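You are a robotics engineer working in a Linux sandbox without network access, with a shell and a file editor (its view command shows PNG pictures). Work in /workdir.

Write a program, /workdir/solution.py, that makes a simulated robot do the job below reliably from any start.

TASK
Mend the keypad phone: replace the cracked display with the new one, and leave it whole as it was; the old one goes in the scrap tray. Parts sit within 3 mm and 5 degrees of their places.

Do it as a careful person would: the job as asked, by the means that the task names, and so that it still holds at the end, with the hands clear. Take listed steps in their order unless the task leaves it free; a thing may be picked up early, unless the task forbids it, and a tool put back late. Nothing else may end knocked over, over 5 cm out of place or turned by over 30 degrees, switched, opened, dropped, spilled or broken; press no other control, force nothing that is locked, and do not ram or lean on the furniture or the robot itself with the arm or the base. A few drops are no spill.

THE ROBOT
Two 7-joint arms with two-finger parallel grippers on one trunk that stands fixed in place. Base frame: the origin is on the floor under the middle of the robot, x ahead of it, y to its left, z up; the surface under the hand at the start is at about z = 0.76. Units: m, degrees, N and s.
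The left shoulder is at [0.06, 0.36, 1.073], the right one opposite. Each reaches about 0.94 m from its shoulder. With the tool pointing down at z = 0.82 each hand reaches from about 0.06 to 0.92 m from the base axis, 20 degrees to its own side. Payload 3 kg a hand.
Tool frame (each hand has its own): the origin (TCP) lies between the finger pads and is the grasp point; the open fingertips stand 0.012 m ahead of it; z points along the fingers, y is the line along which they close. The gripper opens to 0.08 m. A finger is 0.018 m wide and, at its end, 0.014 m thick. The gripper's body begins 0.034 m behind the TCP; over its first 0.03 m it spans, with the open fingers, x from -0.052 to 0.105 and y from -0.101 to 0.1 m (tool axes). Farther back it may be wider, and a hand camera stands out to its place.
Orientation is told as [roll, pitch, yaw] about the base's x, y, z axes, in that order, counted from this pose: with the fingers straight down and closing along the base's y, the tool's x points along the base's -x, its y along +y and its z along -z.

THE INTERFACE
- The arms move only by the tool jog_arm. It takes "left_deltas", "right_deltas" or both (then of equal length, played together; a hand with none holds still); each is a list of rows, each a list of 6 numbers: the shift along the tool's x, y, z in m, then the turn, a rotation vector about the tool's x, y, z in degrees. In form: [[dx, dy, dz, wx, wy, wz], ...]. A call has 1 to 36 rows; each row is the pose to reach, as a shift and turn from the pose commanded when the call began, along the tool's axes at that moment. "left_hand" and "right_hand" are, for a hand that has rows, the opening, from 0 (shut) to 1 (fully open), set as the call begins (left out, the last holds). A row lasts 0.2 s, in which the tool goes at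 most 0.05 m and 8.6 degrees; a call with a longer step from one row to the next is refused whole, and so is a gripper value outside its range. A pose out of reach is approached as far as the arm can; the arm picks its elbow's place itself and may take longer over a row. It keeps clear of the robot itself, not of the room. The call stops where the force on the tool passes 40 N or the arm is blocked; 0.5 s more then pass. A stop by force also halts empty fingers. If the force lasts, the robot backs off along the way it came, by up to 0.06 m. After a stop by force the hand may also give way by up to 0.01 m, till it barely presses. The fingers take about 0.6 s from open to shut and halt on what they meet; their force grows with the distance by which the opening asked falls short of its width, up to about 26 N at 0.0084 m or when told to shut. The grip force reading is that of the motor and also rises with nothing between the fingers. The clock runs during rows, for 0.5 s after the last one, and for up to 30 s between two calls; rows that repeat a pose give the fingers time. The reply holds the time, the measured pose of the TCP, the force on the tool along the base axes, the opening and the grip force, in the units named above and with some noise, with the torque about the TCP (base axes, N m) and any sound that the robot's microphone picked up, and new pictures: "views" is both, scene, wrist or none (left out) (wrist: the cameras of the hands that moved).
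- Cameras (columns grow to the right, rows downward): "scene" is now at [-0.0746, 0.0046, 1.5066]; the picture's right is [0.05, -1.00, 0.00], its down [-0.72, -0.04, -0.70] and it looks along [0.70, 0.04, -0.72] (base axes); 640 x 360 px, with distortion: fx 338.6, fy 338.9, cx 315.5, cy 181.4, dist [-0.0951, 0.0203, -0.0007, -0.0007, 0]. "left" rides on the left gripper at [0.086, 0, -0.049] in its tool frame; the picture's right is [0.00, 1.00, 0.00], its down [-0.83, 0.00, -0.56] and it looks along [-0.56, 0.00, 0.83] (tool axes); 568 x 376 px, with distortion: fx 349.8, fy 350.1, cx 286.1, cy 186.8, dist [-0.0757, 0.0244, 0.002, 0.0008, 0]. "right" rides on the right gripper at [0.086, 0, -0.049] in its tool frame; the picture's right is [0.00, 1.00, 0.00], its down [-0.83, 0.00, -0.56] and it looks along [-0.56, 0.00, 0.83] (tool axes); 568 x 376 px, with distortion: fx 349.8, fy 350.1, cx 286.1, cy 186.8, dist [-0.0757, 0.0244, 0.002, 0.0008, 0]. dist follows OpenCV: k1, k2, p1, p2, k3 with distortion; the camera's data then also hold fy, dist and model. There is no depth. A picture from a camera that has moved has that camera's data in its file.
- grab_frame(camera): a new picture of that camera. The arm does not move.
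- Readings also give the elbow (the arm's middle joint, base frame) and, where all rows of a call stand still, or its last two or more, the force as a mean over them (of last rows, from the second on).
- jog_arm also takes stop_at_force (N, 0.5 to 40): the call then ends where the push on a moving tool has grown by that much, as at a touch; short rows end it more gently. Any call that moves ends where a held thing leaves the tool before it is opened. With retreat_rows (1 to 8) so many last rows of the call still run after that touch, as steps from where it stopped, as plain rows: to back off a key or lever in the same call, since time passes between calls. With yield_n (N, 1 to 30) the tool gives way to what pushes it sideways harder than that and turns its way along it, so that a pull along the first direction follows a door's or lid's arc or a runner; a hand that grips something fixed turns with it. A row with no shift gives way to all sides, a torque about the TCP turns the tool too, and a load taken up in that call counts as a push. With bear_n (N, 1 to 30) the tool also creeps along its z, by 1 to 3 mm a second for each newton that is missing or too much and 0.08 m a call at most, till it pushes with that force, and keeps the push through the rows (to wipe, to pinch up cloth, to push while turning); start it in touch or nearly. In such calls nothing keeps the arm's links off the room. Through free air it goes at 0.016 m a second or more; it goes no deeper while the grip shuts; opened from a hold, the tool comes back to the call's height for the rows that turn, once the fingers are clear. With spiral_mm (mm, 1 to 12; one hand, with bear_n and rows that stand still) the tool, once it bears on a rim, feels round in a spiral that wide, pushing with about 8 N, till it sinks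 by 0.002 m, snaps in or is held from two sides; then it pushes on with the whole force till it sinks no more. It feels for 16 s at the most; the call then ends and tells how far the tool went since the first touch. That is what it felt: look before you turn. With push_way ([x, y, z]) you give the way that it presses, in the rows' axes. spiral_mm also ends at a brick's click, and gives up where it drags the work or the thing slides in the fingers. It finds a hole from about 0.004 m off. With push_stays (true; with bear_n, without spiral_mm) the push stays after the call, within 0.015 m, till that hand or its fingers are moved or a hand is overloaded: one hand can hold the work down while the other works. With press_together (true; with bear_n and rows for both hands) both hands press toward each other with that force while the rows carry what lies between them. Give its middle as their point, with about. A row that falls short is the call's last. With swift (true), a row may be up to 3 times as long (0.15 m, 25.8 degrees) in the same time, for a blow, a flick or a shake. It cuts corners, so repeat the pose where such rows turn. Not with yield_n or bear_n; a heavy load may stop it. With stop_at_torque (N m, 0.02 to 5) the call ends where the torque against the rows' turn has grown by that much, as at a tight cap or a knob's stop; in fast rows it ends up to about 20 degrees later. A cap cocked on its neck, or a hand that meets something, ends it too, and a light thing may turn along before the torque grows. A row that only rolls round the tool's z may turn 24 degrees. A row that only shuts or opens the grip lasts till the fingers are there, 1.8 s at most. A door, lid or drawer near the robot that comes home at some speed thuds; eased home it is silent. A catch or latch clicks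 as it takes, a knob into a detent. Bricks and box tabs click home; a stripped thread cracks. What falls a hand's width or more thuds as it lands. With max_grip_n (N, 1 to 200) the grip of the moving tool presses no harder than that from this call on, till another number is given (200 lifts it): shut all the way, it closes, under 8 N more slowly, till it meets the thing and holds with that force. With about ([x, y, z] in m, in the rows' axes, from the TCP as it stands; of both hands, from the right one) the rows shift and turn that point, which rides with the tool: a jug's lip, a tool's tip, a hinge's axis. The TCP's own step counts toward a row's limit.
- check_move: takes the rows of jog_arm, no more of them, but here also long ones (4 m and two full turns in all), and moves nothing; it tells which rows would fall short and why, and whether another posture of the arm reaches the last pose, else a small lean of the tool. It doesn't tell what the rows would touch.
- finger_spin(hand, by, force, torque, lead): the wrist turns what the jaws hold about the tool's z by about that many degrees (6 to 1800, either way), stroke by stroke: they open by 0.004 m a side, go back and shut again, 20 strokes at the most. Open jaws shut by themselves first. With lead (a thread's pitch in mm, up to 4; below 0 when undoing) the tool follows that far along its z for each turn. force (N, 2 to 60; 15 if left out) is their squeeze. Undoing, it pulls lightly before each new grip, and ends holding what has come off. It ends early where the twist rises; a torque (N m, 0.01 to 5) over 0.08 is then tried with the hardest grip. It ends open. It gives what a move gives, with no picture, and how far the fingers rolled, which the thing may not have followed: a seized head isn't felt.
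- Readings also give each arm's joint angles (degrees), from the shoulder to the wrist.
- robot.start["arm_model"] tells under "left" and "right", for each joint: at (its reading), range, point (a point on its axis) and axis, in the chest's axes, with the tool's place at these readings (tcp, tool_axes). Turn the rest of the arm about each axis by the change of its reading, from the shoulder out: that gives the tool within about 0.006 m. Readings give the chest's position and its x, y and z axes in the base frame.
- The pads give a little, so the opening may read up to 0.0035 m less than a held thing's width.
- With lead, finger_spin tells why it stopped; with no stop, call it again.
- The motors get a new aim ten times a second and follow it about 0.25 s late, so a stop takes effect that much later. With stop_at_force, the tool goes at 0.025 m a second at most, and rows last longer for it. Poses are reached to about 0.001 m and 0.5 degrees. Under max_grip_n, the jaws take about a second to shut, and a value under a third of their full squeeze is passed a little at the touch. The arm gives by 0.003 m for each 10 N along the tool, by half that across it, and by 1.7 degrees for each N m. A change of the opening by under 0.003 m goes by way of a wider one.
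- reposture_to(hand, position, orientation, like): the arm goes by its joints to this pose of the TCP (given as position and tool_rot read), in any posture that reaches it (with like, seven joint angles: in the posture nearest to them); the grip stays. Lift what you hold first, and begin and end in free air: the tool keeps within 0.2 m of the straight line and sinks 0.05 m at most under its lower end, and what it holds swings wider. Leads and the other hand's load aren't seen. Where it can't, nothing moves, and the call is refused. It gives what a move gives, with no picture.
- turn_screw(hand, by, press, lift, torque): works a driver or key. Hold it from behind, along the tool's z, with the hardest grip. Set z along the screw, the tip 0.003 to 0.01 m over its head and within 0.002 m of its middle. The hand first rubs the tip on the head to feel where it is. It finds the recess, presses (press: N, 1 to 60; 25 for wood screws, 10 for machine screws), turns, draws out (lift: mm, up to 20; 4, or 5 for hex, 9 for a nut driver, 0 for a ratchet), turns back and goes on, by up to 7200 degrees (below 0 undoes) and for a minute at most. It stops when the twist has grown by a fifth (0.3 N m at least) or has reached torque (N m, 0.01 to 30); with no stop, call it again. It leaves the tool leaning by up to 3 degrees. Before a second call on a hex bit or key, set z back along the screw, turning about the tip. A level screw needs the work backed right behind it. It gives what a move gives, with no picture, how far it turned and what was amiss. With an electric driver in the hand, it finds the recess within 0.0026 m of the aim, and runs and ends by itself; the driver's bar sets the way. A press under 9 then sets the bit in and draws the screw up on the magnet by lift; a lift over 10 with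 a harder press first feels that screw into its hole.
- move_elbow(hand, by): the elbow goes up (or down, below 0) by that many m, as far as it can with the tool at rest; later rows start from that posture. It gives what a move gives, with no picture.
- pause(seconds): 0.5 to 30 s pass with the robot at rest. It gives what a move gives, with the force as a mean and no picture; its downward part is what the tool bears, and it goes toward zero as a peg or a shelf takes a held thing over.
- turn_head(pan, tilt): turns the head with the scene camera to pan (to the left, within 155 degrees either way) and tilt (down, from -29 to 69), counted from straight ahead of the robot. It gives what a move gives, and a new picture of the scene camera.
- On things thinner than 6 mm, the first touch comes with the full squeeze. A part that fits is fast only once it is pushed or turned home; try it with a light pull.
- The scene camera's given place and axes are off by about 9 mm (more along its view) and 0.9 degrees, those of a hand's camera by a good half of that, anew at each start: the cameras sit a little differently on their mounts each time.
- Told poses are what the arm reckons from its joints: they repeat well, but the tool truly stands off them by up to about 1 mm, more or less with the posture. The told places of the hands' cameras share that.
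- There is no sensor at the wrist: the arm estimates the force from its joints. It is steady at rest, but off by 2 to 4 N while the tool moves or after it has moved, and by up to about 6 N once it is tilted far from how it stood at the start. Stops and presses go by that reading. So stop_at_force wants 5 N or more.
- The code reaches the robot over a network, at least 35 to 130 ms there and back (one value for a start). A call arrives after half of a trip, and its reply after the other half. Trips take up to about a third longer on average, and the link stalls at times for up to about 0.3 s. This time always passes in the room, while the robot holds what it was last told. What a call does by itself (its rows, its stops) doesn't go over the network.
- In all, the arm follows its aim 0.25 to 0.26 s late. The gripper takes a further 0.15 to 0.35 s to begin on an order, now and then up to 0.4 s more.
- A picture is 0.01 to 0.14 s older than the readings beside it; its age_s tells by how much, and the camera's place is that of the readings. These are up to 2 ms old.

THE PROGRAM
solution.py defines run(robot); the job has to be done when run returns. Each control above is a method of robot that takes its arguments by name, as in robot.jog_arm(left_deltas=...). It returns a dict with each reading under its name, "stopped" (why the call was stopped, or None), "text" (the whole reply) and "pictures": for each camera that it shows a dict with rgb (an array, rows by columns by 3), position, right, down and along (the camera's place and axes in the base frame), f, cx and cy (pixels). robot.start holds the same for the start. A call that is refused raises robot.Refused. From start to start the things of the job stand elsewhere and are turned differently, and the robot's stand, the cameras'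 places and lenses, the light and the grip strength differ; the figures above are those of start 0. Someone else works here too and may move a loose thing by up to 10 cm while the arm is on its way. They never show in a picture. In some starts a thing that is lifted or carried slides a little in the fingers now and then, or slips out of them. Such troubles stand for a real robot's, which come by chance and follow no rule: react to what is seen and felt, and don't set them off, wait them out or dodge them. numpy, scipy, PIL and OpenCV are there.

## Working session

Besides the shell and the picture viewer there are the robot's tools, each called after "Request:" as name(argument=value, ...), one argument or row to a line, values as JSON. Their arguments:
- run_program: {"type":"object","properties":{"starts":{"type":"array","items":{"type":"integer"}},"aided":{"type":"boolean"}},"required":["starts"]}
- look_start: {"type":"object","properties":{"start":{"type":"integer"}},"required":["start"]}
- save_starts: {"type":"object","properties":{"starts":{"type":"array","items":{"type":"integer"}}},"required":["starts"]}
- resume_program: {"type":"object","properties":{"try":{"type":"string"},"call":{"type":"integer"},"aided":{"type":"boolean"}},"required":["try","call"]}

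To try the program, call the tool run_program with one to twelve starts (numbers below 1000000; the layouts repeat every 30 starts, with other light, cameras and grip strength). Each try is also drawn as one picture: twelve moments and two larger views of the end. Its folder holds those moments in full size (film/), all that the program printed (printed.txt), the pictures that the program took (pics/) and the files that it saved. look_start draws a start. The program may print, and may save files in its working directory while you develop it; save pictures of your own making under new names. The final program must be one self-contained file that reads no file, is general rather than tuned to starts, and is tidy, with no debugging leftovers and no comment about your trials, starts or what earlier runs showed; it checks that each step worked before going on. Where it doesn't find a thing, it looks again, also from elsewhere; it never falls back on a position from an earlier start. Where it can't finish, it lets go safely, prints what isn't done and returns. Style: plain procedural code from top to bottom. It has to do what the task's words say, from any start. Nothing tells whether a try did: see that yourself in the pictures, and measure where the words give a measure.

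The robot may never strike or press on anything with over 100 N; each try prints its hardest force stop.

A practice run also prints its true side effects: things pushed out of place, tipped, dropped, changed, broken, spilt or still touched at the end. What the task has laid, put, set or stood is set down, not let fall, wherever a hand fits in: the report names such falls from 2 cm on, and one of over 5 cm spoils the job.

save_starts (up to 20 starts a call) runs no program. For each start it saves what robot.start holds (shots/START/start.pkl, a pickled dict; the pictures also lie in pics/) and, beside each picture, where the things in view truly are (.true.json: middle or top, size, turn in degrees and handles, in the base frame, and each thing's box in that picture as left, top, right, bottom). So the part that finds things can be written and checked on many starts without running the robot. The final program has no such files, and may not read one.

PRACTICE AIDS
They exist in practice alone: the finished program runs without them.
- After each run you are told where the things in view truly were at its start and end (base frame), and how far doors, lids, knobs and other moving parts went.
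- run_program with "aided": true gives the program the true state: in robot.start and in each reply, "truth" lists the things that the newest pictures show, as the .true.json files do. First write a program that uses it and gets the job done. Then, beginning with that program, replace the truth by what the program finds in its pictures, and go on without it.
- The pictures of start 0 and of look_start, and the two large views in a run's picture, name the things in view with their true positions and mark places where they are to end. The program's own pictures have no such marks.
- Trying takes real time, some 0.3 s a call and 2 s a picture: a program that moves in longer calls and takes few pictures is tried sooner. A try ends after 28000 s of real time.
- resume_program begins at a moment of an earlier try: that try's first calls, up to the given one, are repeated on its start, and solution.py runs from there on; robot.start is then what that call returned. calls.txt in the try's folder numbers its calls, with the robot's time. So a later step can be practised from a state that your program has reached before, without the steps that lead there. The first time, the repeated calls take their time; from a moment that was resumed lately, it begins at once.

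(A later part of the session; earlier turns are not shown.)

View /workdir/m1.png

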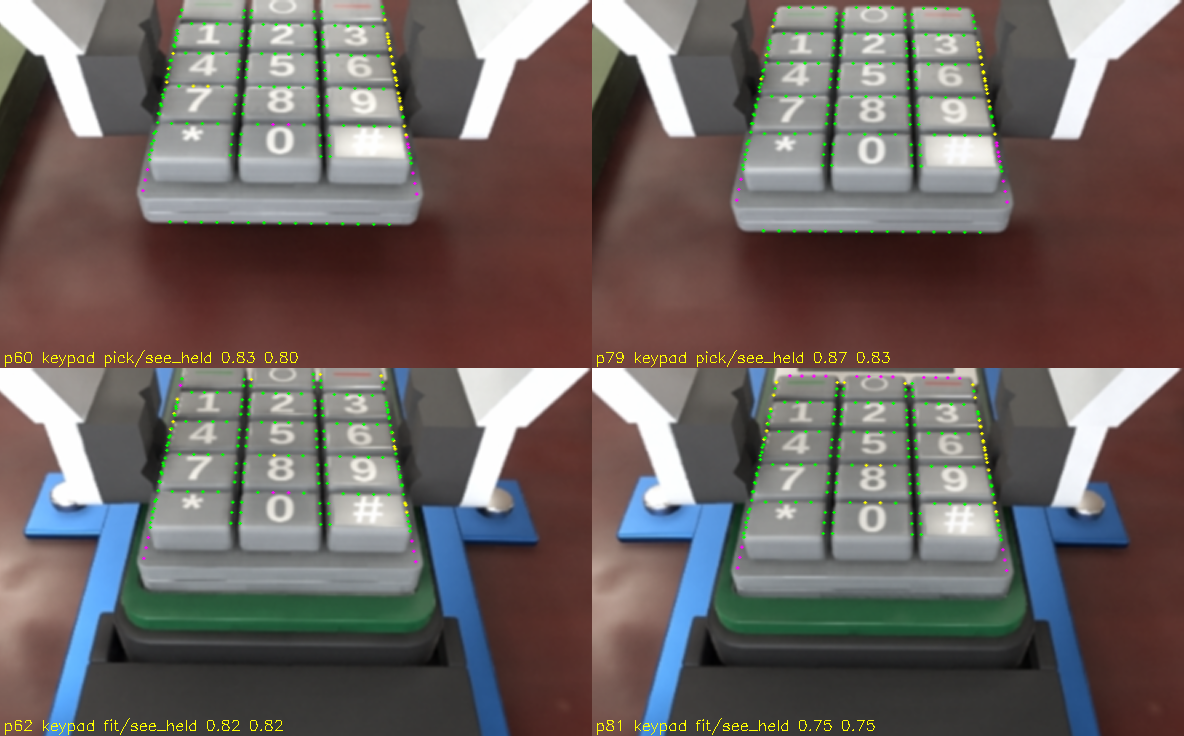

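```bash
cd /workdir; ls; cat mk.sh; wc dev/vis.py dev/job.py; cat dev/vis.py
```

```text
__pycache__
dev
m1.png
m2.png
m3.png
m_scene.png
mk.sh
mont.py
pics
runs
shots
solution.py
start0
sumr.sh
tab.py
tr.sh
#!/bin/bash
# builds solution.py; "final" leaves the development logging out
if [ "$1" = final ]; then cat dev/vis.py dev/job.py > solution.py; else cat dev/vis.py dev/job.py dev/tail.py $1 > solution.py; fi
python3 -m py_compile solution.py
  411  2607 19603 dev/vis.py
  843  5251 41089 dev/job.py
 1254  7858 60692 total
"""Replaces the cracked display of a keypad phone.

The left hand takes the phone apart from the top down and lays the parts on bare bench, puts the
cracked display in the scrap tray, fits the new one and puts the parts back in reverse order. The
right hand helps where the left one does not reach. Things are found, on the bench and between the
fingers, by laying models of their edges on the pictures of the hand cameras.

Lengths are in metres (those of the shapes in mm) and angles in degrees. A thing's own axes start
in the middle of its foot: x runs along the phone toward the torch, y across it, z up.
"""
from itertools import product
from types import SimpleNamespace

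import cv2
import numpy as np
from numpy.linalg import inv, norm
from scipy.spatial.transform import Rotation

# ------------------------------------------------------------------ poses


def pose(x=0.0, y=0.0, z=0.0, roll=0.0, pitch=0.0, yaw=0.0):
    """A 4 x 4 pose from a place and turns about x, y and z."""
    matrix = np.eye(4)
    matrix[:3, :3] = Rotation.from_euler("xyz", [roll, pitch, yaw], degrees=True).as_matrix()
    matrix[:3, 3] = x, y, z
    return matrix


def turned(roll, pitch, yaw):
    """A turn that first pitches a thing about its own y, by any angle, then rolls and yaws it."""
    return pose(roll=roll, yaw=yaw) @ pose(pitch=pitch)


def angles(place):
    """The roll, pitch and yaw by which a pose is turned."""
    return Rotation.from_matrix(place[:3, :3]).as_euler("yxz", degrees=True)[[1, 0, 2]]


def tilt(place):
    return np.degrees(np.arccos(np.clip(place[2, 2], -1, 1)))


def level(place):
    """The upright pose with the same place and yaw."""
    return pose(*place[:3, 3], yaw=angles(place)[2])


def nudged(place, *numbers):
    """The pose moved and turned along and about its level axes."""
    frame = level(place)
    return frame @ pose(*numbers) @ inv(frame) @ place


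def shifted(place, x=0.0, y=0.0, z=0.0):
    """The pose moved along the base's axes."""
    return pose(x, y, z) @ place


def apply(place, points):
    return np.asarray(points) @ place[:3, :3].T + place[:3, 3]


def change(start, end):
    """The shift and the rotation vector that lead from one pose to another, in the first one's axes."""
    step = inv(start) @ end
    return np.r_[step[:3, 3], Rotation.from_matrix(step[:3, :3]).as_rotvec(degrees=True)]


def between(start, end, part):
    step, partly = change(start, end) * part, np.eye(4)
    partly[:3, 3], partly[:3, :3] = step[:3], Rotation.from_rotvec(step[3:], degrees=True).as_matrix()
    return start @ partly


def apart(one, other):
    return norm(one[:3, 3] - other[:3, 3])


def matches(one, other, x, y, z, slant, yaw):
    """Whether two poses differ by no more than this, in the first one's axes."""
    off = inv(one) @ other
    return (np.abs(np.r_[off[:3, 3], tilt(off), angles(off)[2]]) <= (x, y, z, slant, yaw)).all()


def span(half, step):
    """Evenly spaced numbers from -half to half."""
    count = int(round(half / step))
    return np.arange(-count, count + 1) * step


def grid(*axes):
    return np.stack(np.meshgrid(*axes, indexing="ij"), -1).reshape(-1, len(axes))


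DOWN = pose(pitch=180)  # the tool with its fingers straight down

# ------------------------------------------------------------------ shapes

# Mixes of red, green and blue in which a surface stands out from what lies beside it.
COLOURS = {"light": (0, 0.5, 0.5), "dark": (0, -0.5, -0.5), "orange": (0.7, 0, -0.7),
           "green": (-0.8, 1.6, -0.8), "blue": (-0.6, 0, 0.6), "red": (0.8, -0.4, -0.4)}
MIXES = np.array(list(COLOURS.values()), np.float32)
FACES = {"near": (0, 0), "far": (0, 1), "right": (1, 0), "left": (1, 1), "foot": (2, 0), "top": (2, 1)}
ALL = " ".join(FACES)
# An edge counts wherever it shows, only where the face beyond it is turned away, or only against the background.
MARK, BRINK, OUTLINE = range(3)


def borders(box, colour, faces=ALL, sides=ALL, kind=MARK):
    """Edges round some faces of a box (x0, x1, y0, y1, z0, z1)."""
    box = np.reshape(box, (3, 2)) / 1000
    edges = []
    for face, side in product(faces.split(), sides.split()):
        (axis, end), (side_axis, side_end) = FACES[face], FACES[side]
        if side_axis != axis:
            ends = box.T.copy()
            ends[:, axis], ends[:, side_axis] = box[axis, end], box[side_axis, side_end]
            normal, outward = np.eye(3)[axis] * (2 * end - 1), np.eye(3)[side_axis] * (2 * side_end - 1)
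            edges.append((*ends, normal, outward, list(COLOURS).index(colour), kind))
    return edges


def shape(outlined=(), colour=None, plain=(), marks=(), rounding=0.0, spacing=2.0):
    """A thing made of boxes, with points along the outline of some of them and along its marks."""
    edges = list(marks) + [edge for box in outlined for edge in borders(box, colour, kind=OUTLINE)]
    rows = []
    for start, end, *rest in edges:
        length = 1000 * norm(end - start)
        usable = length - 2 * rounding if rest[-1] == OUTLINE else length
        for distance in np.linspace(-usable / 2, usable / 2, max(int(usable / spacing), 0) + 2)[1:-1]:
            rows.append((start + (0.5 + distance / length) * (end - start), *rest))
    points, normals, outwards, mixes, kinds = map(np.array, zip(*rows))
    solids = np.reshape([*outlined, *plain], (-1, 3, 2)) / 1000
    low, high = solids[:, :, 0].min(0), solids[:, :, 1].max(0)
    return SimpleNamespace(points=points, normals=normals, outwards=outwards, mixes=mixes, kinds=kinds,
                           solids=solids, low=low, high=high, corners=grid(*zip(low, high)))


def both_sides(x0, x1, y0, y1, z0, z1):
    return [(x0, x1, y0, y1, z0, z1), (x0, x1, -y1, -y0, z0, z1)]


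def make_shapes():
    shapes = {}
    shapes["holder"] = shape(
        [(-86, 84.6, -42.2, 42.2, 0, 8.7), (-11.5, 11.5, -64.8, 64.8, 0, 2.3)], "blue",
        plain=[(-82, 82, -30, 30, 8, 24), (-64, 64, -25.5, 25.5, 20, 31.7), (-104, -80, -5, 5, 10, 21),
               *both_sides(-4.5, 4.5, 49, 58, 0, 7)],
        rounding=6, spacing=3)

    shapes["plain bumper"] = shape(
        [(-5.5, 5.5, -29.3, 29.3, 14.8, 16.4), (-5.5, -3.5, -29.3, 29.3, 0, 16.4),
         *both_sides(-5.5, 5.5, 27.7, 29.3, 0, 16.4)], "orange", spacing=1.5)

    lamp = (-2.8, 4.1, -11.9, 11.9, 16.4, 18.7)
    shapes["torch bumper"] = shape(
        [(-6.9, 6.9, -29.4, 29.4, 14.8, 16.4), (4.9, 6.9, -29.4, 29.4, 0, 16.4),
         *both_sides(-6.9, 6.9, 27.8, 29.4, 0, 16.4)], "orange", plain=[lamp],
        marks=borders(lamp, "light", "top", "left right far", BRINK) + borders(lamp, "light", "near", "foot")
        + borders((-6.9, 6.9, -27.8, 27.8, 14.8, 16.4), "orange", "near", "foot", BRINK), spacing=1.5)

    shapes["front shell"] = shape(
        [(-64.6, -55, -26.8, 26.8, 7.5, 10.5), (-4.2, 2.2, -26.8, 26.8, 7.5, 10.5),
         (49.1, 64.6, -26.8, 26.8, 7.5, 10.5), (-64.6, -63, -26.8, 26.8, 0, 10.5), (63, 64.6, -26.8, 26.8, 0, 10.5),
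         *both_sides(-64.6, 2.2, 21, 26.8, 7.5, 10.5), *both_sides(-4.2, 64.6, 17.9, 26.8, 7.5, 10.5),
         *both_sides(-64.6, 64.6, 25.3, 26.8, 0, 10.5)], "green", rounding=8, spacing=3)

    keys = [(x - 4.8, x + 4.8, y - 6, y + 6, 0, 9.5) for x, y in grid(np.arange(5) * 9.71 - 20, span(13.4, 13.4))]
    shapes["keypad"] = shape(
        [(-27.1, 27.1, -21.7, 21.7, 0, 2.4)], "light", plain=[(-24.8, 23.6, -19.4, 19.4, 0, 9.5)],
        marks=[edge for key in keys for edge in borders(key, "light", "top", "left right far")],
        rounding=2, spacing=2.5)

    frame, tab = (-27.7, 27.7, -21.8, 21.8, 0, 4.1), (-36.2, -28.7, -12.1, 12.1, 0, 0.3)
    shapes["bezel"] = shape(
        plain=[tab, (-27.7, -23.3, -21.8, 21.8, 0, 4.1), (22.4, 27.7, -21.8, 21.8, 0, 4.1),
               *both_sides(-27.7, 27.7, 17, 21.8, 3.4, 4.1)],
        marks=borders(frame, "light", "top", "left right far") + borders(tab, "light", "top", "left right near")
        + borders((-23.3, 22.4, -17, 17, 0, 4.1), "dark", "top"))

    body = (-26.1, 26.1, -19.7, 19.7, 0, 4.8)
    shapes["cracked display"] = shapes["new display"] = shape(
        plain=[body], marks=borders((-25.5, 25.2, -19.3, 19.3, 0, 4.8), "dark", "top")
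        + borders(body, "light", "near", "left right foot")
        + borders((-25.5, -21.9, -5.5, 5.5, 0, 4.8), "orange", "top"), spacing=1.5)

    shapes["rest"] = shape([(-40, 40, -35, 35, 0, 5), (-19, 19, -14, 14, 0, 13)], "light")

    shapes["tray"] = shape(
        [(-49.6, 49.6, -54.8, 54.8, 0, 4), (-49.6, -47, -54.8, 54.8, 0, 19), (47, 49.6, -54.8, 54.8, 0, 19),
         *both_sides(-49.6, 49.6, 52, 54.8, 0, 19)], "red", rounding=11, spacing=4)
    return shapes


SHAPES = make_shapes()


def fingertips(gap):
    """The white stripes on the fingertips, in the tool's axes."""
    stripes = both_sides(-9, 9.1, 500 * gap + 9.4, 500 * gap + 14.3, -5.5, 9.9)
    return shape(plain=stripes, spacing=0.8,
                 marks=[edge for stripe in stripes for edge in borders(stripe, "light", "far", "left right top")])


def fingers(gap):
    """The solid parts of the fingers, in the tool's axes."""
    return np.reshape(both_sides(-9.5, 9.5, 500 * gap + 1.5, 500 * gap + 15, -40, 10)
                      + both_sides(-9.5, 9.5, 500 * gap + 8, 500 * gap + 30, -40, -6), (-1, 3, 2)) / 1000


def crossing(eye, points, solids):
    """Where the ray from the eye through each point first meets a solid: 1 at the point, inf if never."""
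    reach = (solids - eye[:, None]).T[..., None] / ((points - eye).T[:, None] + 1e-12)
    enter, leave = np.minimum(*reach).max(0), np.maximum(*reach).min(0)
    return np.where((enter < leave) & (leave > 0), enter, np.inf).min(0)


# ------------------------------------------------------------------ pictures


def make_view(picture, camera, screens=()):
    """A picture with its camera's pose and the solids, as (place, boxes), that may hide things in it."""
    return SimpleNamespace(image=cv2.GaussianBlur(picture["rgb"].astype(np.float32), (0, 0), 0.7),
                           lens=[float(picture[key]) for key in ("f", "fy", "cx", "cy")],
                           dist=[float(k) for k in picture["dist"]], camera=camera, screens=list(screens), maps={})


def told_camera(picture):
    camera = np.eye(4)
    camera[:3] = np.column_stack([picture[key] for key in ("right", "down", "along", "position")])
    return camera


def project(view, x, y, z):
    """Column and row of points that are given along the camera's axes."""
    (fx, fy, cx, cy), (k1, k2, p1, p2, k3) = view.lens, view.dist
    z = np.maximum(z, 0.005)
    x, y = x / z, y / z
    r2 = np.minimum(x * x + y * y, 2)
    scale = 1 + r2 * (k1 + r2 * (k2 + r2 * k3)) + 2 * (p1 * y + p2 * x)
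    return fx * (x * scale + p2 * r2) + cx, fy * (y * scale + p1 * r2) + cy


def pixels(view, place, points):
    """Where the points of a thing at this place lie in the picture."""
    return np.stack(project(view, *np.moveaxis(apply(inv(view.camera) @ place, points), -1, 0)), -1)


def sample(image, spots):
    spots = spots.astype(np.float32)
    return cv2.remap(image, spots[..., 0], spots[..., 1], cv2.INTER_LINEAR, borderMode=cv2.BORDER_REPLICATE)


def in_sight(view, place, points):
    """Which points are in the picture and not hidden."""
    spots = pixels(view, place, points)
    seen = ((spots > 3) & (spots < np.array(view.image.shape[1::-1]) - 4)).all(1)
    for screen, solids in view.screens:
        to_screen = inv(screen)
        seen &= crossing((to_screen @ view.camera)[:3, 3], apply(to_screen @ place, points), solids) > 1
    return seen


def facing(view, model, place):
    """Indices of the points whose edges the thing itself shows to the camera."""
    eye = (inv(place) @ view.camera)[:3, 3]
    to_eye = eye - model.points
    index = np.flatnonzero(((to_eye * model.normals).sum(1) > 0)
                           & ((model.kinds == MARK) | ((to_eye * model.outwards).sum(1) <= 0)))
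    kinds = model.kinds[index]
    outside = model.points[index] + 0.0004 * (model.normals[index] + model.outwards[index] * (kinds != MARK)[:, None])
    meets = crossing(eye, outside, model.solids)
    return index[np.where(kinds == OUTLINE, np.isinf(meets), meets > 1)]


def edge_pixels(view, model, place, index):
    """The pixels of some of a model's points, and the way out of their faces in the picture."""
    spots = pixels(view, place, model.points[index])
    ahead = model.points[index] + 0.0005 * np.cross(model.normals[index], model.outwards[index])
    along = pixels(view, place, ahead) - spots
    return spots, along[:, ::-1] * (-1, 1) / (norm(along, axis=1, keepdims=True) + 1e-9)


def nearest_edges(view, mixes, spots, outs, window):
    """How far outward a matching edge lies from each spot (px), and how clear it is (0 to 1)."""
    if len(spots) == 0:
        return np.zeros(0), np.zeros(0)
    steps = span(window + 1, 0.5)
    lines = spots[:, None] + steps[:, None] * outs[:, None]
    aside = (outs[:, ::-1] * (-1, 1))[:, None]
    colours = sum(sample(view.image, lines + shift * aside) for shift in (-1.5, 0, 1.5)) / 3
    profile = np.einsum("nsc,nc->ns", colours, MIXES[mixes])
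    fall = profile[:, :-2] - profile[:, 2:]
    before, here, after = fall[:, :-2], fall[:, 1:-1], fall[:, 2:]
    peak = (here > 1) & (here >= before) & (here > after)
    offsets = peak * (steps[2:-2] + 0.25 * (after - before) / np.maximum(2 * here - before - after, 1e-6))
    clear = peak * here / (np.abs(here) + 6)
    best = np.arange(len(spots)), np.argmax(clear * np.exp(-0.5 * (offsets / window) ** 2), 1)
    return offsets[best], clear[best]


def align(scene, spread, windows=(5, 4, 3, 2, 2), wanted=0.5):
    """Finds the numbers, each within about its spread of 0, that lay the models' edges on the pictures'.

    scene(numbers) lists (view, model, place). Also gives, for each of these, the share of its
    points that met an edge, with each colour counting alike, and marked down where less than the
    wanted part of them is in sight.
    """
    spread = np.array(spread, float)
    guess, units = np.zeros(len(spread)), np.eye(len(spread))
    for window in windows:
        varied = [scene((guess + 0.01 * unit) * spread) for unit in units]
        found, sights = [], []
        for k, (view, model, place) in enumerate(scene(guess * spread)):
            shown = facing(view, model, place)
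            index = shown[in_sight(view, place, model.points[shown])]
            spots, outs = edge_pixels(view, model, place, index)
            slope = [((pixels(other[k][0], other[k][2], model.points[index]) - spots) * outs).sum(1) / 0.01
                     for other in varied]
            found.append((*nearest_edges(view, model.mixes[index], spots, outs, window), np.transpose(slope)))
            sights.append((model.mixes[index], min(len(index) / max(wanted * len(shown), 20), 1)))
        miss, clear, slope = map(np.concatenate, zip(*found))
        step = np.zeros(len(guess))
        for width in (window, window / 2, window / 4, window / 4):
            trust = clear / (1 + ((miss - slope @ step) / width) ** 2) ** 2
            step = np.linalg.solve(slope.T * trust @ slope + units, slope.T @ (trust * miss) - guess)
        guess += step
    shares = []
    for (miss, clear, slope), (mixes, enough) in zip(found, sights):
        met = np.minimum(2 * clear, 1) * np.exp(-0.5 * (miss - slope @ step) ** 2)
        weights = 1 / np.maximum(np.bincount(mixes)[mixes], 16)
        shares.append(enough * (met @ weights) / max(weights.sum(), 1e-9))
    return guess * spread, shares


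def edge_maps(view, mix, slack):
    """For each of 16 directions, how clearly the colour falls off that way within slack pixels."""
    if (mix, slack) not in view.maps:
        level = view.image @ MIXES[mix]
        across, down = (cv2.Sobel(level, cv2.CV_32F, *order, scale=-1 / 8) for order in ((1, 0), (0, 1)))
        steep = np.hypot(across, down) + 1e-6
        clear = 255 * steep ** 2 / (steep ** 2 + 16)
        disc = cv2.getStructuringElement(cv2.MORPH_ELLIPSE, (2 * slack + 1,) * 2)
        maps = np.zeros((16, *level.shape), np.uint8)
        for k, way in enumerate(np.arange(16) * np.pi / 8):
            agree = np.clip((float(np.cos(way)) * across + float(np.sin(way)) * down) / steep * 7 - 5.8, 0, 1)
            near = cv2.GaussianBlur(cv2.dilate(clear * agree, disc), (0, 0), slack / 2)
            maps[k, 1:-1, 1:-1] = near[1:-1, 1:-1]
        view.maps[mix, slack] = maps
    return view.maps[mix, slack]


def likely_places(view, model, middles, turns, slack, count):
    """Tries every turn at every place and gives the poses that match best, the best one first."""
    mixes = np.unique(model.mixes)
    maps = np.concatenate([edge_maps(view, mix, slack) for mix in mixes])
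    height, width = maps.shape[1:]
    to_camera = inv(view.camera)
    tiles = np.unique(((middles - middles.min(0)) // (0.08, 0.08, 0.06)) @ (10000, 100, 1), return_inverse=True)[1]
    found = []
    for tile in (middles[tiles == k] for k in range(tiles.max() + 1)):
        origins = apply(to_camera, tile).astype(np.float32)
        for turn in turns:
            place = shifted(turn, *tile.mean(0))
            index = facing(view, model, place)
            if len(index) < 10:
                continue
            index = index[np.linspace(0, len(index) - 1, min(len(index), 64)).astype(int)]
            outs = edge_pixels(view, model, place, index)[1]
            ways = np.round(np.arctan2(outs[:, 1], outs[:, 0]) * 8 / np.pi).astype(int) % 16
            offsets = (apply(turn, model.points[index]) @ to_camera[:3, :3].T).astype(np.float32)
            columns, rows = project(view, *(origins.T[:, :, None] + offsets.T[:, None]))
            scores = maps[16 * np.searchsorted(mixes, model.mixes[index]) + ways,
                          np.clip(rows + 0.5, 0, height - 1).astype(int),
                          np.clip(columns + 0.5, 0, width - 1).astype(int)].mean(1)
            found.append((scores.max(), shifted(turn, *tile[scores.argmax()])))
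    places = []
    for _, place in sorted(found, key=lambda entry: -entry[0]):
        if all(apart(place, other) > 0.004 or norm(change(place, other)[3:]) > 16 for other in places):
            places.append(place)
            if len(places) == count:
                break
    return places


def best_fit(view, model, places, spread, wanted=0.5):
    """Fits the model from each of these poses. Gives (share, pose) for each, the best one first."""
    fits = []
    for place in places:
        numbers, shares = align(lambda numbers: [(view, model, nudged(place, *numbers))], spread, wanted=wanted)
        fits.append((shares[0], nudged(place, *numbers)))
    return sorted(fits, key=lambda fit: -fit[0])


def shows_cracks(view, place):
    """Whether thin white lines cross the glass of the display at this place."""
    xs, ys = span(0.018, 0.0004), span(0.015, 0.0004)
    points = grid(xs, ys, [0.0048])
    glass = sample(view.image[..., 1], pixels(view, place, points).reshape(len(xs), len(ys), 2))
    lines = cv2.morphologyEx(glass, cv2.MORPH_TOPHAT, np.ones((9, 9))).ravel() > 20
    seen = in_sight(view, place, points)
    return lines[seen].sum() > 0.04 * seen.sum()


def shows_hollow(view, model, place):
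    """Whether the upper side of the bumper at this place has bright rims round a dark inside."""
    face = (0, 0, 0.0082) + np.round(place[2, :3]) * (model.high[0], 0, 0.0082)
    rims, inside = (sample(view.image[..., 1], pixels(view, place, face + grid([0], (-y, y), [0]))[None]).mean()
                    for y in (0.0283, 0.0265))
    return inside < 0.9 * rims
```

```bash
cd /workdir; cat dev/job.py | head -420
```

```text
# ------------------------------------------------------------------ the parts and the bench

BENCH = 0.76
TRAY_FLOOR = 0.004
LANE = -0.15  # this far before the holder's middle the hand passes the leaflet that stands on its left
STRIP = np.array([(-0.228, -0.22), (-0.082, 0.52)])  # corners, from the holder, of the bench where parts are laid
EDGE = -0.2  # this far before the holder's middle the hand can lean out over the edge of the bench,
STIFF = (0.15, 0.48)  # except between these y, straight before the left shoulder, where its wrist would lock
TRAVEL = 0.83  # height of the empty tool on its way
CLEARANCE = 0.007  # of a carried part over other things
SURE, FAIR, FAINT = 0.85, 0.62, 0.5  # shares of a model's points that meet edges in the picture


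def part(width, seat, tip, spot, below=(), carried=0.014, snaps=False, end=0):
    """width: between the fingers; seat: x and z from the holder; tip: of the fingers over the foot;
    spot: x and y from the holder where it is best laid down; below: what shows in the phone before it
    goes on; carried: height over bare bench; end: which end of the phone it goes on, -1 or 1."""
    return SimpleNamespace(width=width, seat=pose(seat[0], 0, seat[1]), tip=tip, spot=spot, below=list(below),
                           carried=carried, snaps=snaps, end=end)


PARTS = {
    "plain bumper": part(0.059, (-0.0614, 0.025), 0.006, (-0.195, 0.34), ["front shell", "torch bumper"],
                         snaps=True, end=-1),
    "torch bumper": part(0.059, (0.0614, 0.025), 0.006, (-0.145, 0.34), ["front shell"], snaps=True, end=1),
    "front shell": part(0.054, (0, 0.029), 0.0018, (-0.155, 0.245), ["bezel", "keypad"], snaps=True),
    "keypad": part(0.044, (-0.0297, 0.0306), 0.002, (-0.16, 0.16), ["bezel"]),
    "bezel": part(0.044, (0.026, 0.032), 0.0008, (-0.16, 0.08), ["new display"]),
    "cracked display": part(0.04, (0.0256, 0.0307), 0.0021, (-0.165, -0.01), carried=0.022),
    "new display": part(0.04, (0.0256, 0.0307), 0.0018, (-0.165, -0.01), carried=0.022),
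}
COVERS = ["plain bumper", "torch bumper", "front shell", "keypad", "bezel"]  # from the top down

SHOULDERS = {"left": (0.06, 0.36, 1.073), "right": (0.06, -0.36, 1.073)}
PARKED = {"left": pose(0.45, 0.4, 1.02) @ DOWN, "right": pose(0.45, -0.4, 1.02) @ DOWN}
MOUNT = pose(0.086, 0, -0.049, -34.2, 0, 90)  # a hand's camera in the tool's axes, as designed


class Retry(Exception):
    """A step did not work, and is begun again from what is seen."""


class GiveUp(Exception):
    """The job cannot be finished."""


def in_holder(job, place):
    return inv(job.places["holder"]) @ place


def at_home(job, name, place):
    """Whether this is about the part's place in the phone."""
    return name in PARTS and apart(in_holder(job, place), PARTS[name].seat) < 0.005


def centre(name, place):
    """The level pose in the middle of a part."""
    return pose(*apply(place, SHAPES[name].corners).mean(0), yaw=angles(place)[2])


def sag(name, place):
    """How far the lowest corner of a part lies under the middle of its foot."""
    return place[2, 3] - apply(place, SHAPES[name].corners)[:, 2].min()


def tipped(place):
    """By how many degrees, in whole quarter turns, a part has tipped over about its y."""
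    return 90 * round(angles(place)[1] / 90)


def squared(place):
    """The pose without its slant, but as far tipped over."""
    return level(place) @ pose(pitch=tipped(place))


def lying(name, pitch):
    """The pose of a part that has tipped over by this much, from the middle of the side it lies on."""
    corners = apply(pose(pitch=pitch), SHAPES[name].corners)
    return pose(-corners[:, 0].mean(), 0, -corners[:, 2].min(), pitch=pitch) if pitch else pose()


def base(name, place):
    """The pose of the side that a part lies on."""
    return place @ inv(lying(name, tipped(place)))


def ground(job, name, points):
    """Heights of the known things, but for this one, at some points."""
    heights = np.full(len(points), job.places["holder"][2, 3])
    for other, place in job.places.items():
        if other != name and norm(points.mean(0) - place[:3, 3]) < 0.25:
            local = apply(inv(level(place)), points)[:, :2]
            for solid in SHAPES[other].solids:
                corners = apply(inv(level(place)) @ place, grid(*solid))
                under = ((local > corners.min(0)[:2]) & (local < corners.max(0)[:2])).all(1)
                heights[under] = np.maximum(heights[under], place[2, 3] + corners[:, 2].max())
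    return heights


def heights_under(job, name, place, room):
    """Heights of the known things under a part at this place and the fingers beside it, with room all round."""
    model = SHAPES[name]
    xs = np.linspace(min(model.low[0], -0.01) - room, max(model.high[0], 0.01) + room, 24)
    ys = span(model.high[1] + 0.016 + room, 0.004)
    return ground(job, name, apply(level(base(name, place)), grid(xs, ys, [0])))


def bench_spot(job, hand, name, at_edge):
    """The nearest place to a part's own, or to the edge before that, that is bare, roomy and in reach."""
    model, holder, (x, y) = SHAPES[name], job.places["holder"], PARTS[name].spot
    middles = grid([EDGE] if at_edge else x + span(0.03, 0.01), y + span(0.5, 0.01))
    middles = middles[np.argsort(norm((middles - (x, y)) * (2, 1), axis=1))]
    for room, middle in product((0.025 if at_edge else 0.012, 0.006), middles):
        low, high = middle + model.low[:2] - (0.004, 0.022), middle + model.high[:2] + (0.004, 0.022)
        spot = holder @ pose(*middle)
        if ((low > STRIP[0]).all() and (high < STRIP[1]).all() and not (at_edge and STIFF[0] < spot[1, 3] < STIFF[1])
                and ((job.clutter > low) & (job.clutter < high)).all(1).sum() <= 20
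                and heights_under(job, name, spot, room).max() <= holder[2, 3]
                and all(reaches(either, grip_pose(name, spot, 0)) for either in (hand, "left"))):
            return spot
    raise GiveUp(f"there is no room on the bench for the {name}")


def tray_spot(job):
    """The middle of the tray's floor, turned as little as the tray's sides allow."""
    tray = job.places["tray"]
    return pose(*tray[:2, 3], job.places["holder"][2, 3] + TRAY_FLOOR, yaw=(angles(tray)[2] + 55) % 90 - 55)


def seat_of(job, name):
    """Where a part belongs, reckoned from where the bumpers sat on the two ends of the phone."""
    near, far = job.ends["plain bumper"], job.ends["torch bumper"]
    middle = pose(*(near + far) / 2, yaw=np.degrees(np.arctan2(far[1] - near[1], far[0] - near[0])))
    return shifted(middle, z=-PARTS["plain bumper"].seat[2, 3]) @ PARTS[name].seat


# ------------------------------------------------------------------ moving


def measured(job, hand):
    return pose(*job.reply[hand + "_position"], *job.reply[hand + "_tool_rot"]) @ DOWN


def gap(job, hand):
    return job.reply[hand + "_finger_gap"]


def jog(job, hand, poses, opening=None, **options):
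    """One call to the arm. Keeps track of the pose it is commanded to, and tells if it got there."""
    start = job.aims[hand]
    if opening is not None:
        options[hand + "_hand"] = float(np.clip(opening / 0.08, 0, 1))
    options[hand + "_deltas"] = [change(start, place).tolist() for place in poses]
    job.reply = job.robot.jog_arm(**options)
    sounds = " ".join(line for line in job.reply["text"].splitlines() if line.startswith("heard"))
    job.heard += sounds
    if "pop" in sounds:  # some catch has let go, so none of them is trusted any longer
        job.fitted = {name for name in job.fitted if not PARTS[name].snaps}
    stopped, now = job.reply["stopped"], measured(job, hand)
    if stopped and "row's line" in stopped:
        line = poses[-1][:3, 3] - start[:3, 3]
        job.aims[hand] = between(start, poses[-1], (now[:3, 3] - start[:3, 3]) @ line / max(line @ line, 1e-9))
    elif stopped or "bear_n" in options or "out of reach" in job.reply["text"]:
        job.aims[hand] = now
    else:
        job.aims[hand] = poses[-1]
    return not stopped


def move(job, hand, *corners, step=0.04, **options):
    """Moves the tool straight from pose to pose, and tells if it got there without being stopped."""
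    poses = [job.aims[hand]]
    for corner in corners:
        start, way = poses[-1], change(poses[-1], corner)
        count = max(1, int(np.ceil(max(norm(way[:3]) / step, norm(way[3:]) / 7.5))))
        poses += [between(start, corner, (k + 1) / count) for k in range(count)]
    return all(jog(job, hand, poses[first:first + 36], **options) for first in range(1, len(poses), 36))


def rise(job, hand, height, step=0.015):
    move(job, hand, shifted(job.aims[hand], z=height), step=step)


def settle(job, hand, **options):
    """Lets the tool come to rest in free air, and draws the commanded pose toward the measured one."""
    jog(job, hand, [job.aims[hand]] * 2, **options)
    job.aims[hand] = between(job.aims[hand], measured(job, hand), 0.5)


def set_fingers(job, hand, opening):
    jog(job, hand, [job.aims[hand]], opening=opening)


def way(job, start, end, step):
    """Poses from one place to another, by the lane where the straight way could meet the leaflet."""
    first, last = in_holder(job, start)[:2, 3], in_holder(job, end)[:2, 3]
    corners = [first, last]
    if max(first[1], last[1]) > 0.02 and abs(first[1] - last[1]) > 0.02:
        corners[1:1] = [(min(first[0], LANE), first[1]), (min(last[0], LANE), last[1])]
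    corners = apply(job.places["holder"], np.column_stack([corners, np.zeros(len(corners))]))
    lengths = np.r_[0, np.cumsum(norm(np.diff(corners, axis=0), axis=1))]
    poses = []
    for fraction in np.linspace(0, 1, int(lengths[-1] / step) + 2):
        poses.append(between(start, end, fraction))
        poses[-1][:2, 3] = [np.interp(fraction * lengths[-1], lengths, corners[:, axis]) for axis in (0, 1)]
    return poses


def travel(job, hand, goal, **options):
    """Takes the empty hand to a pose, over everything on the bench. The other hand makes way first."""
    other = "right" if hand == "left" else "left"
    if apart(job.aims[other], PARKED[other]) > 0.05 and goal is not PARKED[hand]:
        travel(job, other, PARKED[other])
    poses = way(job, job.aims[hand], goal, 0.04)
    for place in poses:
        place[2, 3] = max(place[2, 3], TRAVEL)
    if not move(job, hand, *poses, goal, step=0.045, **options):
        raise Retry("the arm was stopped on its way")


def over(tool):
    """The pose above this one from which the hand looks before it comes down."""
    return shifted(tool, z=max(0.03, TRAVEL - tool[2, 3]))


def reaches(hand, tool):
    """Whether the wrist, which sits behind and beside the tool, is within the arm's length."""
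    wrist = tool[:3, 3] - 0.207 * tool[:3, 2] - SHOULDERS[hand]
    along = wrist @ tool[:3, 2]
    return np.hypot(norm(wrist - along * tool[:3, 2]) - 0.088, along) < 0.714


def grip_pose(name, place, lean):
    """The tool's pose for holding a part, leaning so that the wrist is nearer to the robot."""
    under = base(name, place)
    roll, pitch, yaw = angles(under)
    tip = 0.003 if tipped(place) else PARTS[name].tip - 0.005 * abs(np.sin(np.radians(pitch)))
    tip += 0.0063 * np.sin(np.radians(lean))
    return (pose(*under[:3, 3], roll=np.clip(roll, -12, 12), yaw=yaw) @ pose(z=tip, pitch=-lean)
            @ DOWN @ pose(z=-0.012))


def least_lean(hand, name, *places):
    """The least lean with which a hand reaches a part at all these places, or None."""
    for lean in range(15 if "bumper" in name else 9):
        if all(reaches(hand, grip_pose(name, place, lean)) for place in places):
            return lean
    return None


# ------------------------------------------------------------------ looking


def look(job, hand, sought=None):
    """A picture from the hand at rest. The fingers and the known things, but for the one sought, hide others."""
    settle(job, hand, views="wrist")
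    tool = measured(job, hand)
    screens = [(place, SHAPES[name].solids) for name, place in job.places.items() if name != sought]
    return make_view(job.reply["pictures"][hand], tool @ job.mounts[hand], screens + [(tool, fingers(gap(job, hand)))])


def look_at(job, hand, point, distance, sought=None):
    """A picture of a point on the bench, from as near to this distance as the arm gets."""
    tool = shifted(DOWN, *(point - apply(DOWN @ MOUNT, (0, 0, distance))))
    while not reaches(hand, tool):
        inward = np.subtract(SHOULDERS[hand], tool[:3, 3])[:2]
        tool = shifted(tool, *(0.01 * inward / norm(inward)))
    travel(job, hand, tool, opening=0.08)
    return look(job, hand, sought)


def calibrate(job, hand):
    """Finds how a hand's camera sits on its mount, from the fingertips at two openings."""
    pairs = []
    for opening in (0.03, 0.08):
        set_fingers(job, hand, opening)
        view = look(job, hand)
        view.camera, view.screens = MOUNT, []
        pairs.append((view, fingertips(gap(job, hand))))
    shifts = grid(span(0.016, 0.001), span(0.016, 0.001), span(0.03, 0.002)) @ MOUNT[:3, :3].T
    fits = []
    for shift in (shift for view, tips in pairs for shift in likely_places(view, tips, shifts, [pose()], 3, 2)):
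        def tool_seen(numbers):
            return MOUNT @ inv(pose(*numbers)) @ inv(MOUNT) @ shift
        numbers, shares = align(lambda numbers: [(view, tips, tool_seen(numbers)) for view, tips in pairs],
                                (0.005, 0.005, 0.005, 0.5, 0.5, 0.5))
        fits.append((np.mean(shares), inv(tool_seen(numbers)) @ MOUNT))
    share, job.mounts[hand] = max(fits, key=lambda fit: fit[0])
    job.tips[hand] = pairs
    return share > 0.55


def find_holder(job):
    """Finds the holder with the head's camera, then closely with the left hand's, which it helps to calibrate."""
    model = SHAPES["holder"]
    for pan, head_tilt in ((10, 45), (35, 45), (-20, 45), (10, 35), (10, 58)):
        job.reply = job.robot.turn_head(pan=pan, tilt=head_tilt)
        picture = job.reply["pictures"]["scene"]
        view = make_view(picture, told_camera(picture))
        middles = grid(np.arange(0.45, 1, 0.004), np.arange(-0.4, 0.6, 0.004), [BENCH])
        places = likely_places(view, model, middles, [pose(yaw=yaw) for yaw in span(10, 10)], 1, 6)
        share, rough = best_fit(view, model, places, (0.01, 0.01, 0.001, 0.1, 0.1, 2))[0]
        if share < 0.55:
            continue
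        job.places["holder"] = rough = pose(*rough[:2, 3], BENCH, yaw=angles(rough)[2])
        view = look_at(job, "left", apply(rough, (-0.04, 0, 0)), 0.3, "holder")
        middles = rough[:3, 3] + grid(span(0.06, 0.002), span(0.06, 0.002), span(0.008, 0.008))
        places = likely_places(view, model, middles, [pose(yaw=yaw) for yaw in span(12, 4)], 3, 4)
        share, holder = best_fit(view, model, places, (0.005, 0.005, 0.005, 1, 1, 2))[0]
        if share < 0.6:
            continue
        job.places["holder"] = holder = level(holder)
        views = [view, look_at(job, "left", apply(holder, (-0.01, 0, 0.02)), 0.2, "holder")]
        mount = job.mounts["left"]

        def scene(numbers):
            fix, place = pose(*numbers[:6]), holder @ pose(*numbers[6:9], yaw=numbers[9])
            return ([(view, model, view.camera @ inv(fix) @ inv(view.camera) @ place) for view in views]
                    + [(view, tips, MOUNT @ inv(mount @ fix)) for view, tips in job.tips["left"]])
        numbers = align(scene, (0.003, 0.003, 0.003, 1, 1, 1, 0.005, 0.005, 0.005, 1), (8, 6, 4, 3, 2, 2))[0]
        job.mounts["left"] = mount @ pose(*numbers[:6])
        job.places["holder"] = holder @ pose(*numbers[6:9], yaw=numbers[9])
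        return
    raise GiveUp("the phone's holder was not found")


def survey(job):
    """Marks where the strip of bench before the holder and the leaflet is not bare wood."""
    holder = job.places["holder"]
    cells = grid(np.arange(*STRIP[:, 0], 0.002), np.arange(*STRIP[:, 1], 0.002), [0])
    seen, marked = np.zeros((2, len(cells)), bool)
    for y in (0.32, -0.04):
        view = look_at(job, "left", apply(holder, (-0.12, y, 0)), 0.3)
        steep = np.hypot(*(cv2.Sobel(view.image, cv2.CV_32F, *order, scale=1 / 8) for order in ((1, 0), (0, 1))))
        shown = in_sight(view, holder, cells)
        marked |= shown & (sample(steep.max(2), pixels(view, holder, cells)[:, None])[:, 0] > 9)
        seen |= shown
    job.clutter = cells[marked | ~seen, :2]


def believable(job, view, name, place):
    """Whether a good match can be the thing itself: not sunk into another one, not edge on and not its twin."""
    height = place[2, 3] - sag(name, place) - job.places["holder"][2, 3]
    points, eye = apply(place, SHAPES[name].points), (inv(place) @ view.camera)[:3, 3]
    if not at_home(job, name, place) and np.mean(ground(job, name, points) > points[:, 2] + 0.007) > 0.2:
        return False
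    if "bumper" not in name and eye[2] < 0.25 * norm(eye):
        return False
    if "display" in name and shows_cracks(view, place) != (name == "cracked display"):
        return False
    if "bumper" in name and tilt(base(name, place)) < 15:
        open_side_up = abs(tipped(place)) == 180 or tipped(place) * PARTS[name].end > 0
        if shows_hollow(view, SHAPES[name], place) != open_side_up:
            return False
    twins = [other for other in job.places if other != name and other.split()[-1] == name.split()[-1]]
    return -0.008 < height < 0.055 and all(apart(place, job.places[twin]) > 0.012 for twin in twins)


def recognise(job, view, name, places, wanted=0.5):
    """The best believable fit from these poses, as (share, pose).

    A bumper's outline suits many slants, so it is taken to lie flat unless a slant suits it far better.
    """
    best = 0, None
    rounds = [(map(squared, places), 0.05, 0), (places, 8, 0.08)] if "bumper" in name else [(places, 8, 0)]
    for starts, slant, handicap in rounds:
        if best[0] < SURE:
            for share, place in best_fit(view, SHAPES[name], starts, (0.004, 0.004, 0.006, slant, slant, 5), wanted):
                if share - handicap > best[0] and believable(job, view, name, place):
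                    best = share - handicap, place
    return best


def sides(job, name, guess):
    """The pitches at which a thing may lie flat: a bumper that is off the phone may have tipped over."""
    return (0, -90, 90, 180) if "bumper" in name and not at_home(job, name, guess) else (0,)


def candidates(view, name, middles, turns, pitches, count):
    return [place for pitch in pitches for place in likely_places(
        view, SHAPES[name], middles, [turn @ lying(name, pitch) for turn in turns], 3, count)]


def find_near(job, view, name, guess, reach=0.012, pitches=None, least=FAINT):
    """The pose of a thing that should be about at the guessed one, or None. A slight slant is taken for none."""
    under = base(name, guess)
    middles = under[:3, 3] + grid(span(reach, 0.001), span(reach, 0.001), span(0.004, 0.002))
    turns = [pose(yaw=yaw) @ shifted(under, *-under[:3, 3]) for yaw in span(8, 4)]
    places = [guess] + candidates(view, name, middles, turns, pitches or sides(job, name, guess), 3)
    share, place = recognise(job, view, name, places, 0.2)
    if share < least:
        return None
    if tilt(base(name, place)) < (5 if "bumper" in name else 2):
        place = best_fit(view, SHAPES[name], [squared(place)], (0.002, 0.002, 0.002, 0.05, 0.05, 2))[0][1]
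    return place


def find_anywhere(job, view, name, guess):
    """The pose of a thing that lies flat anywhere in the picture, or aslant near the guessed place, or None."""
    middle, yaw = np.r_[guess[:2, 3], job.places["holder"][2, 3]], angles(guess)[2]
    middles = middle + grid(span(0.26, 0.003), span(0.3, 0.003), [0.004, 0.03][:1 if name == "tray" else 2])
    middles = middles[in_sight(SimpleNamespace(**{**vars(view), "screens": []}), pose(), middles)]
    turns = [pose(yaw=yaw + turn) for turn in span(90 if name == "tray" else 60, 7.5)]
    fits = [recognise(job, view, name, candidates(view, name, middles, turns, sides(job, name, guess), 8))]
    if fits[0][0] < SURE and name != "tray":
        middles = middle + grid(span(0.075, 0.003), span(0.075, 0.003), (0.01, 0.028))
        eye = view.camera[:3, 3] - middle
        turns = [turned(*turn) for turn in grid(span(54, 18), span(36, 18), yaw + span(30, 10))]
        turns = [turn for turn in turns if turn[:3, 2] @ eye > 0.35 * norm(eye)]
        fits += [recognise(job, view, name, candidates(view, name, middles, turns, sides(job, name, guess), 12))]
    share, place = max(fits, key=lambda fit: fit[0])
    return place if share > FAIR else None


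def search(job, name, guess):
    """Looks for a thing around a place, from one viewpoint after another, and notes where it is."""
    job.places.pop(name, None)
    for dx, dy, distance in ((0, 0, 0.24), (0.07, 0, 0.22), (0, -0.14, 0.28), (0, 0.14, 0.28), (-0.04, 0, 0.3),
```

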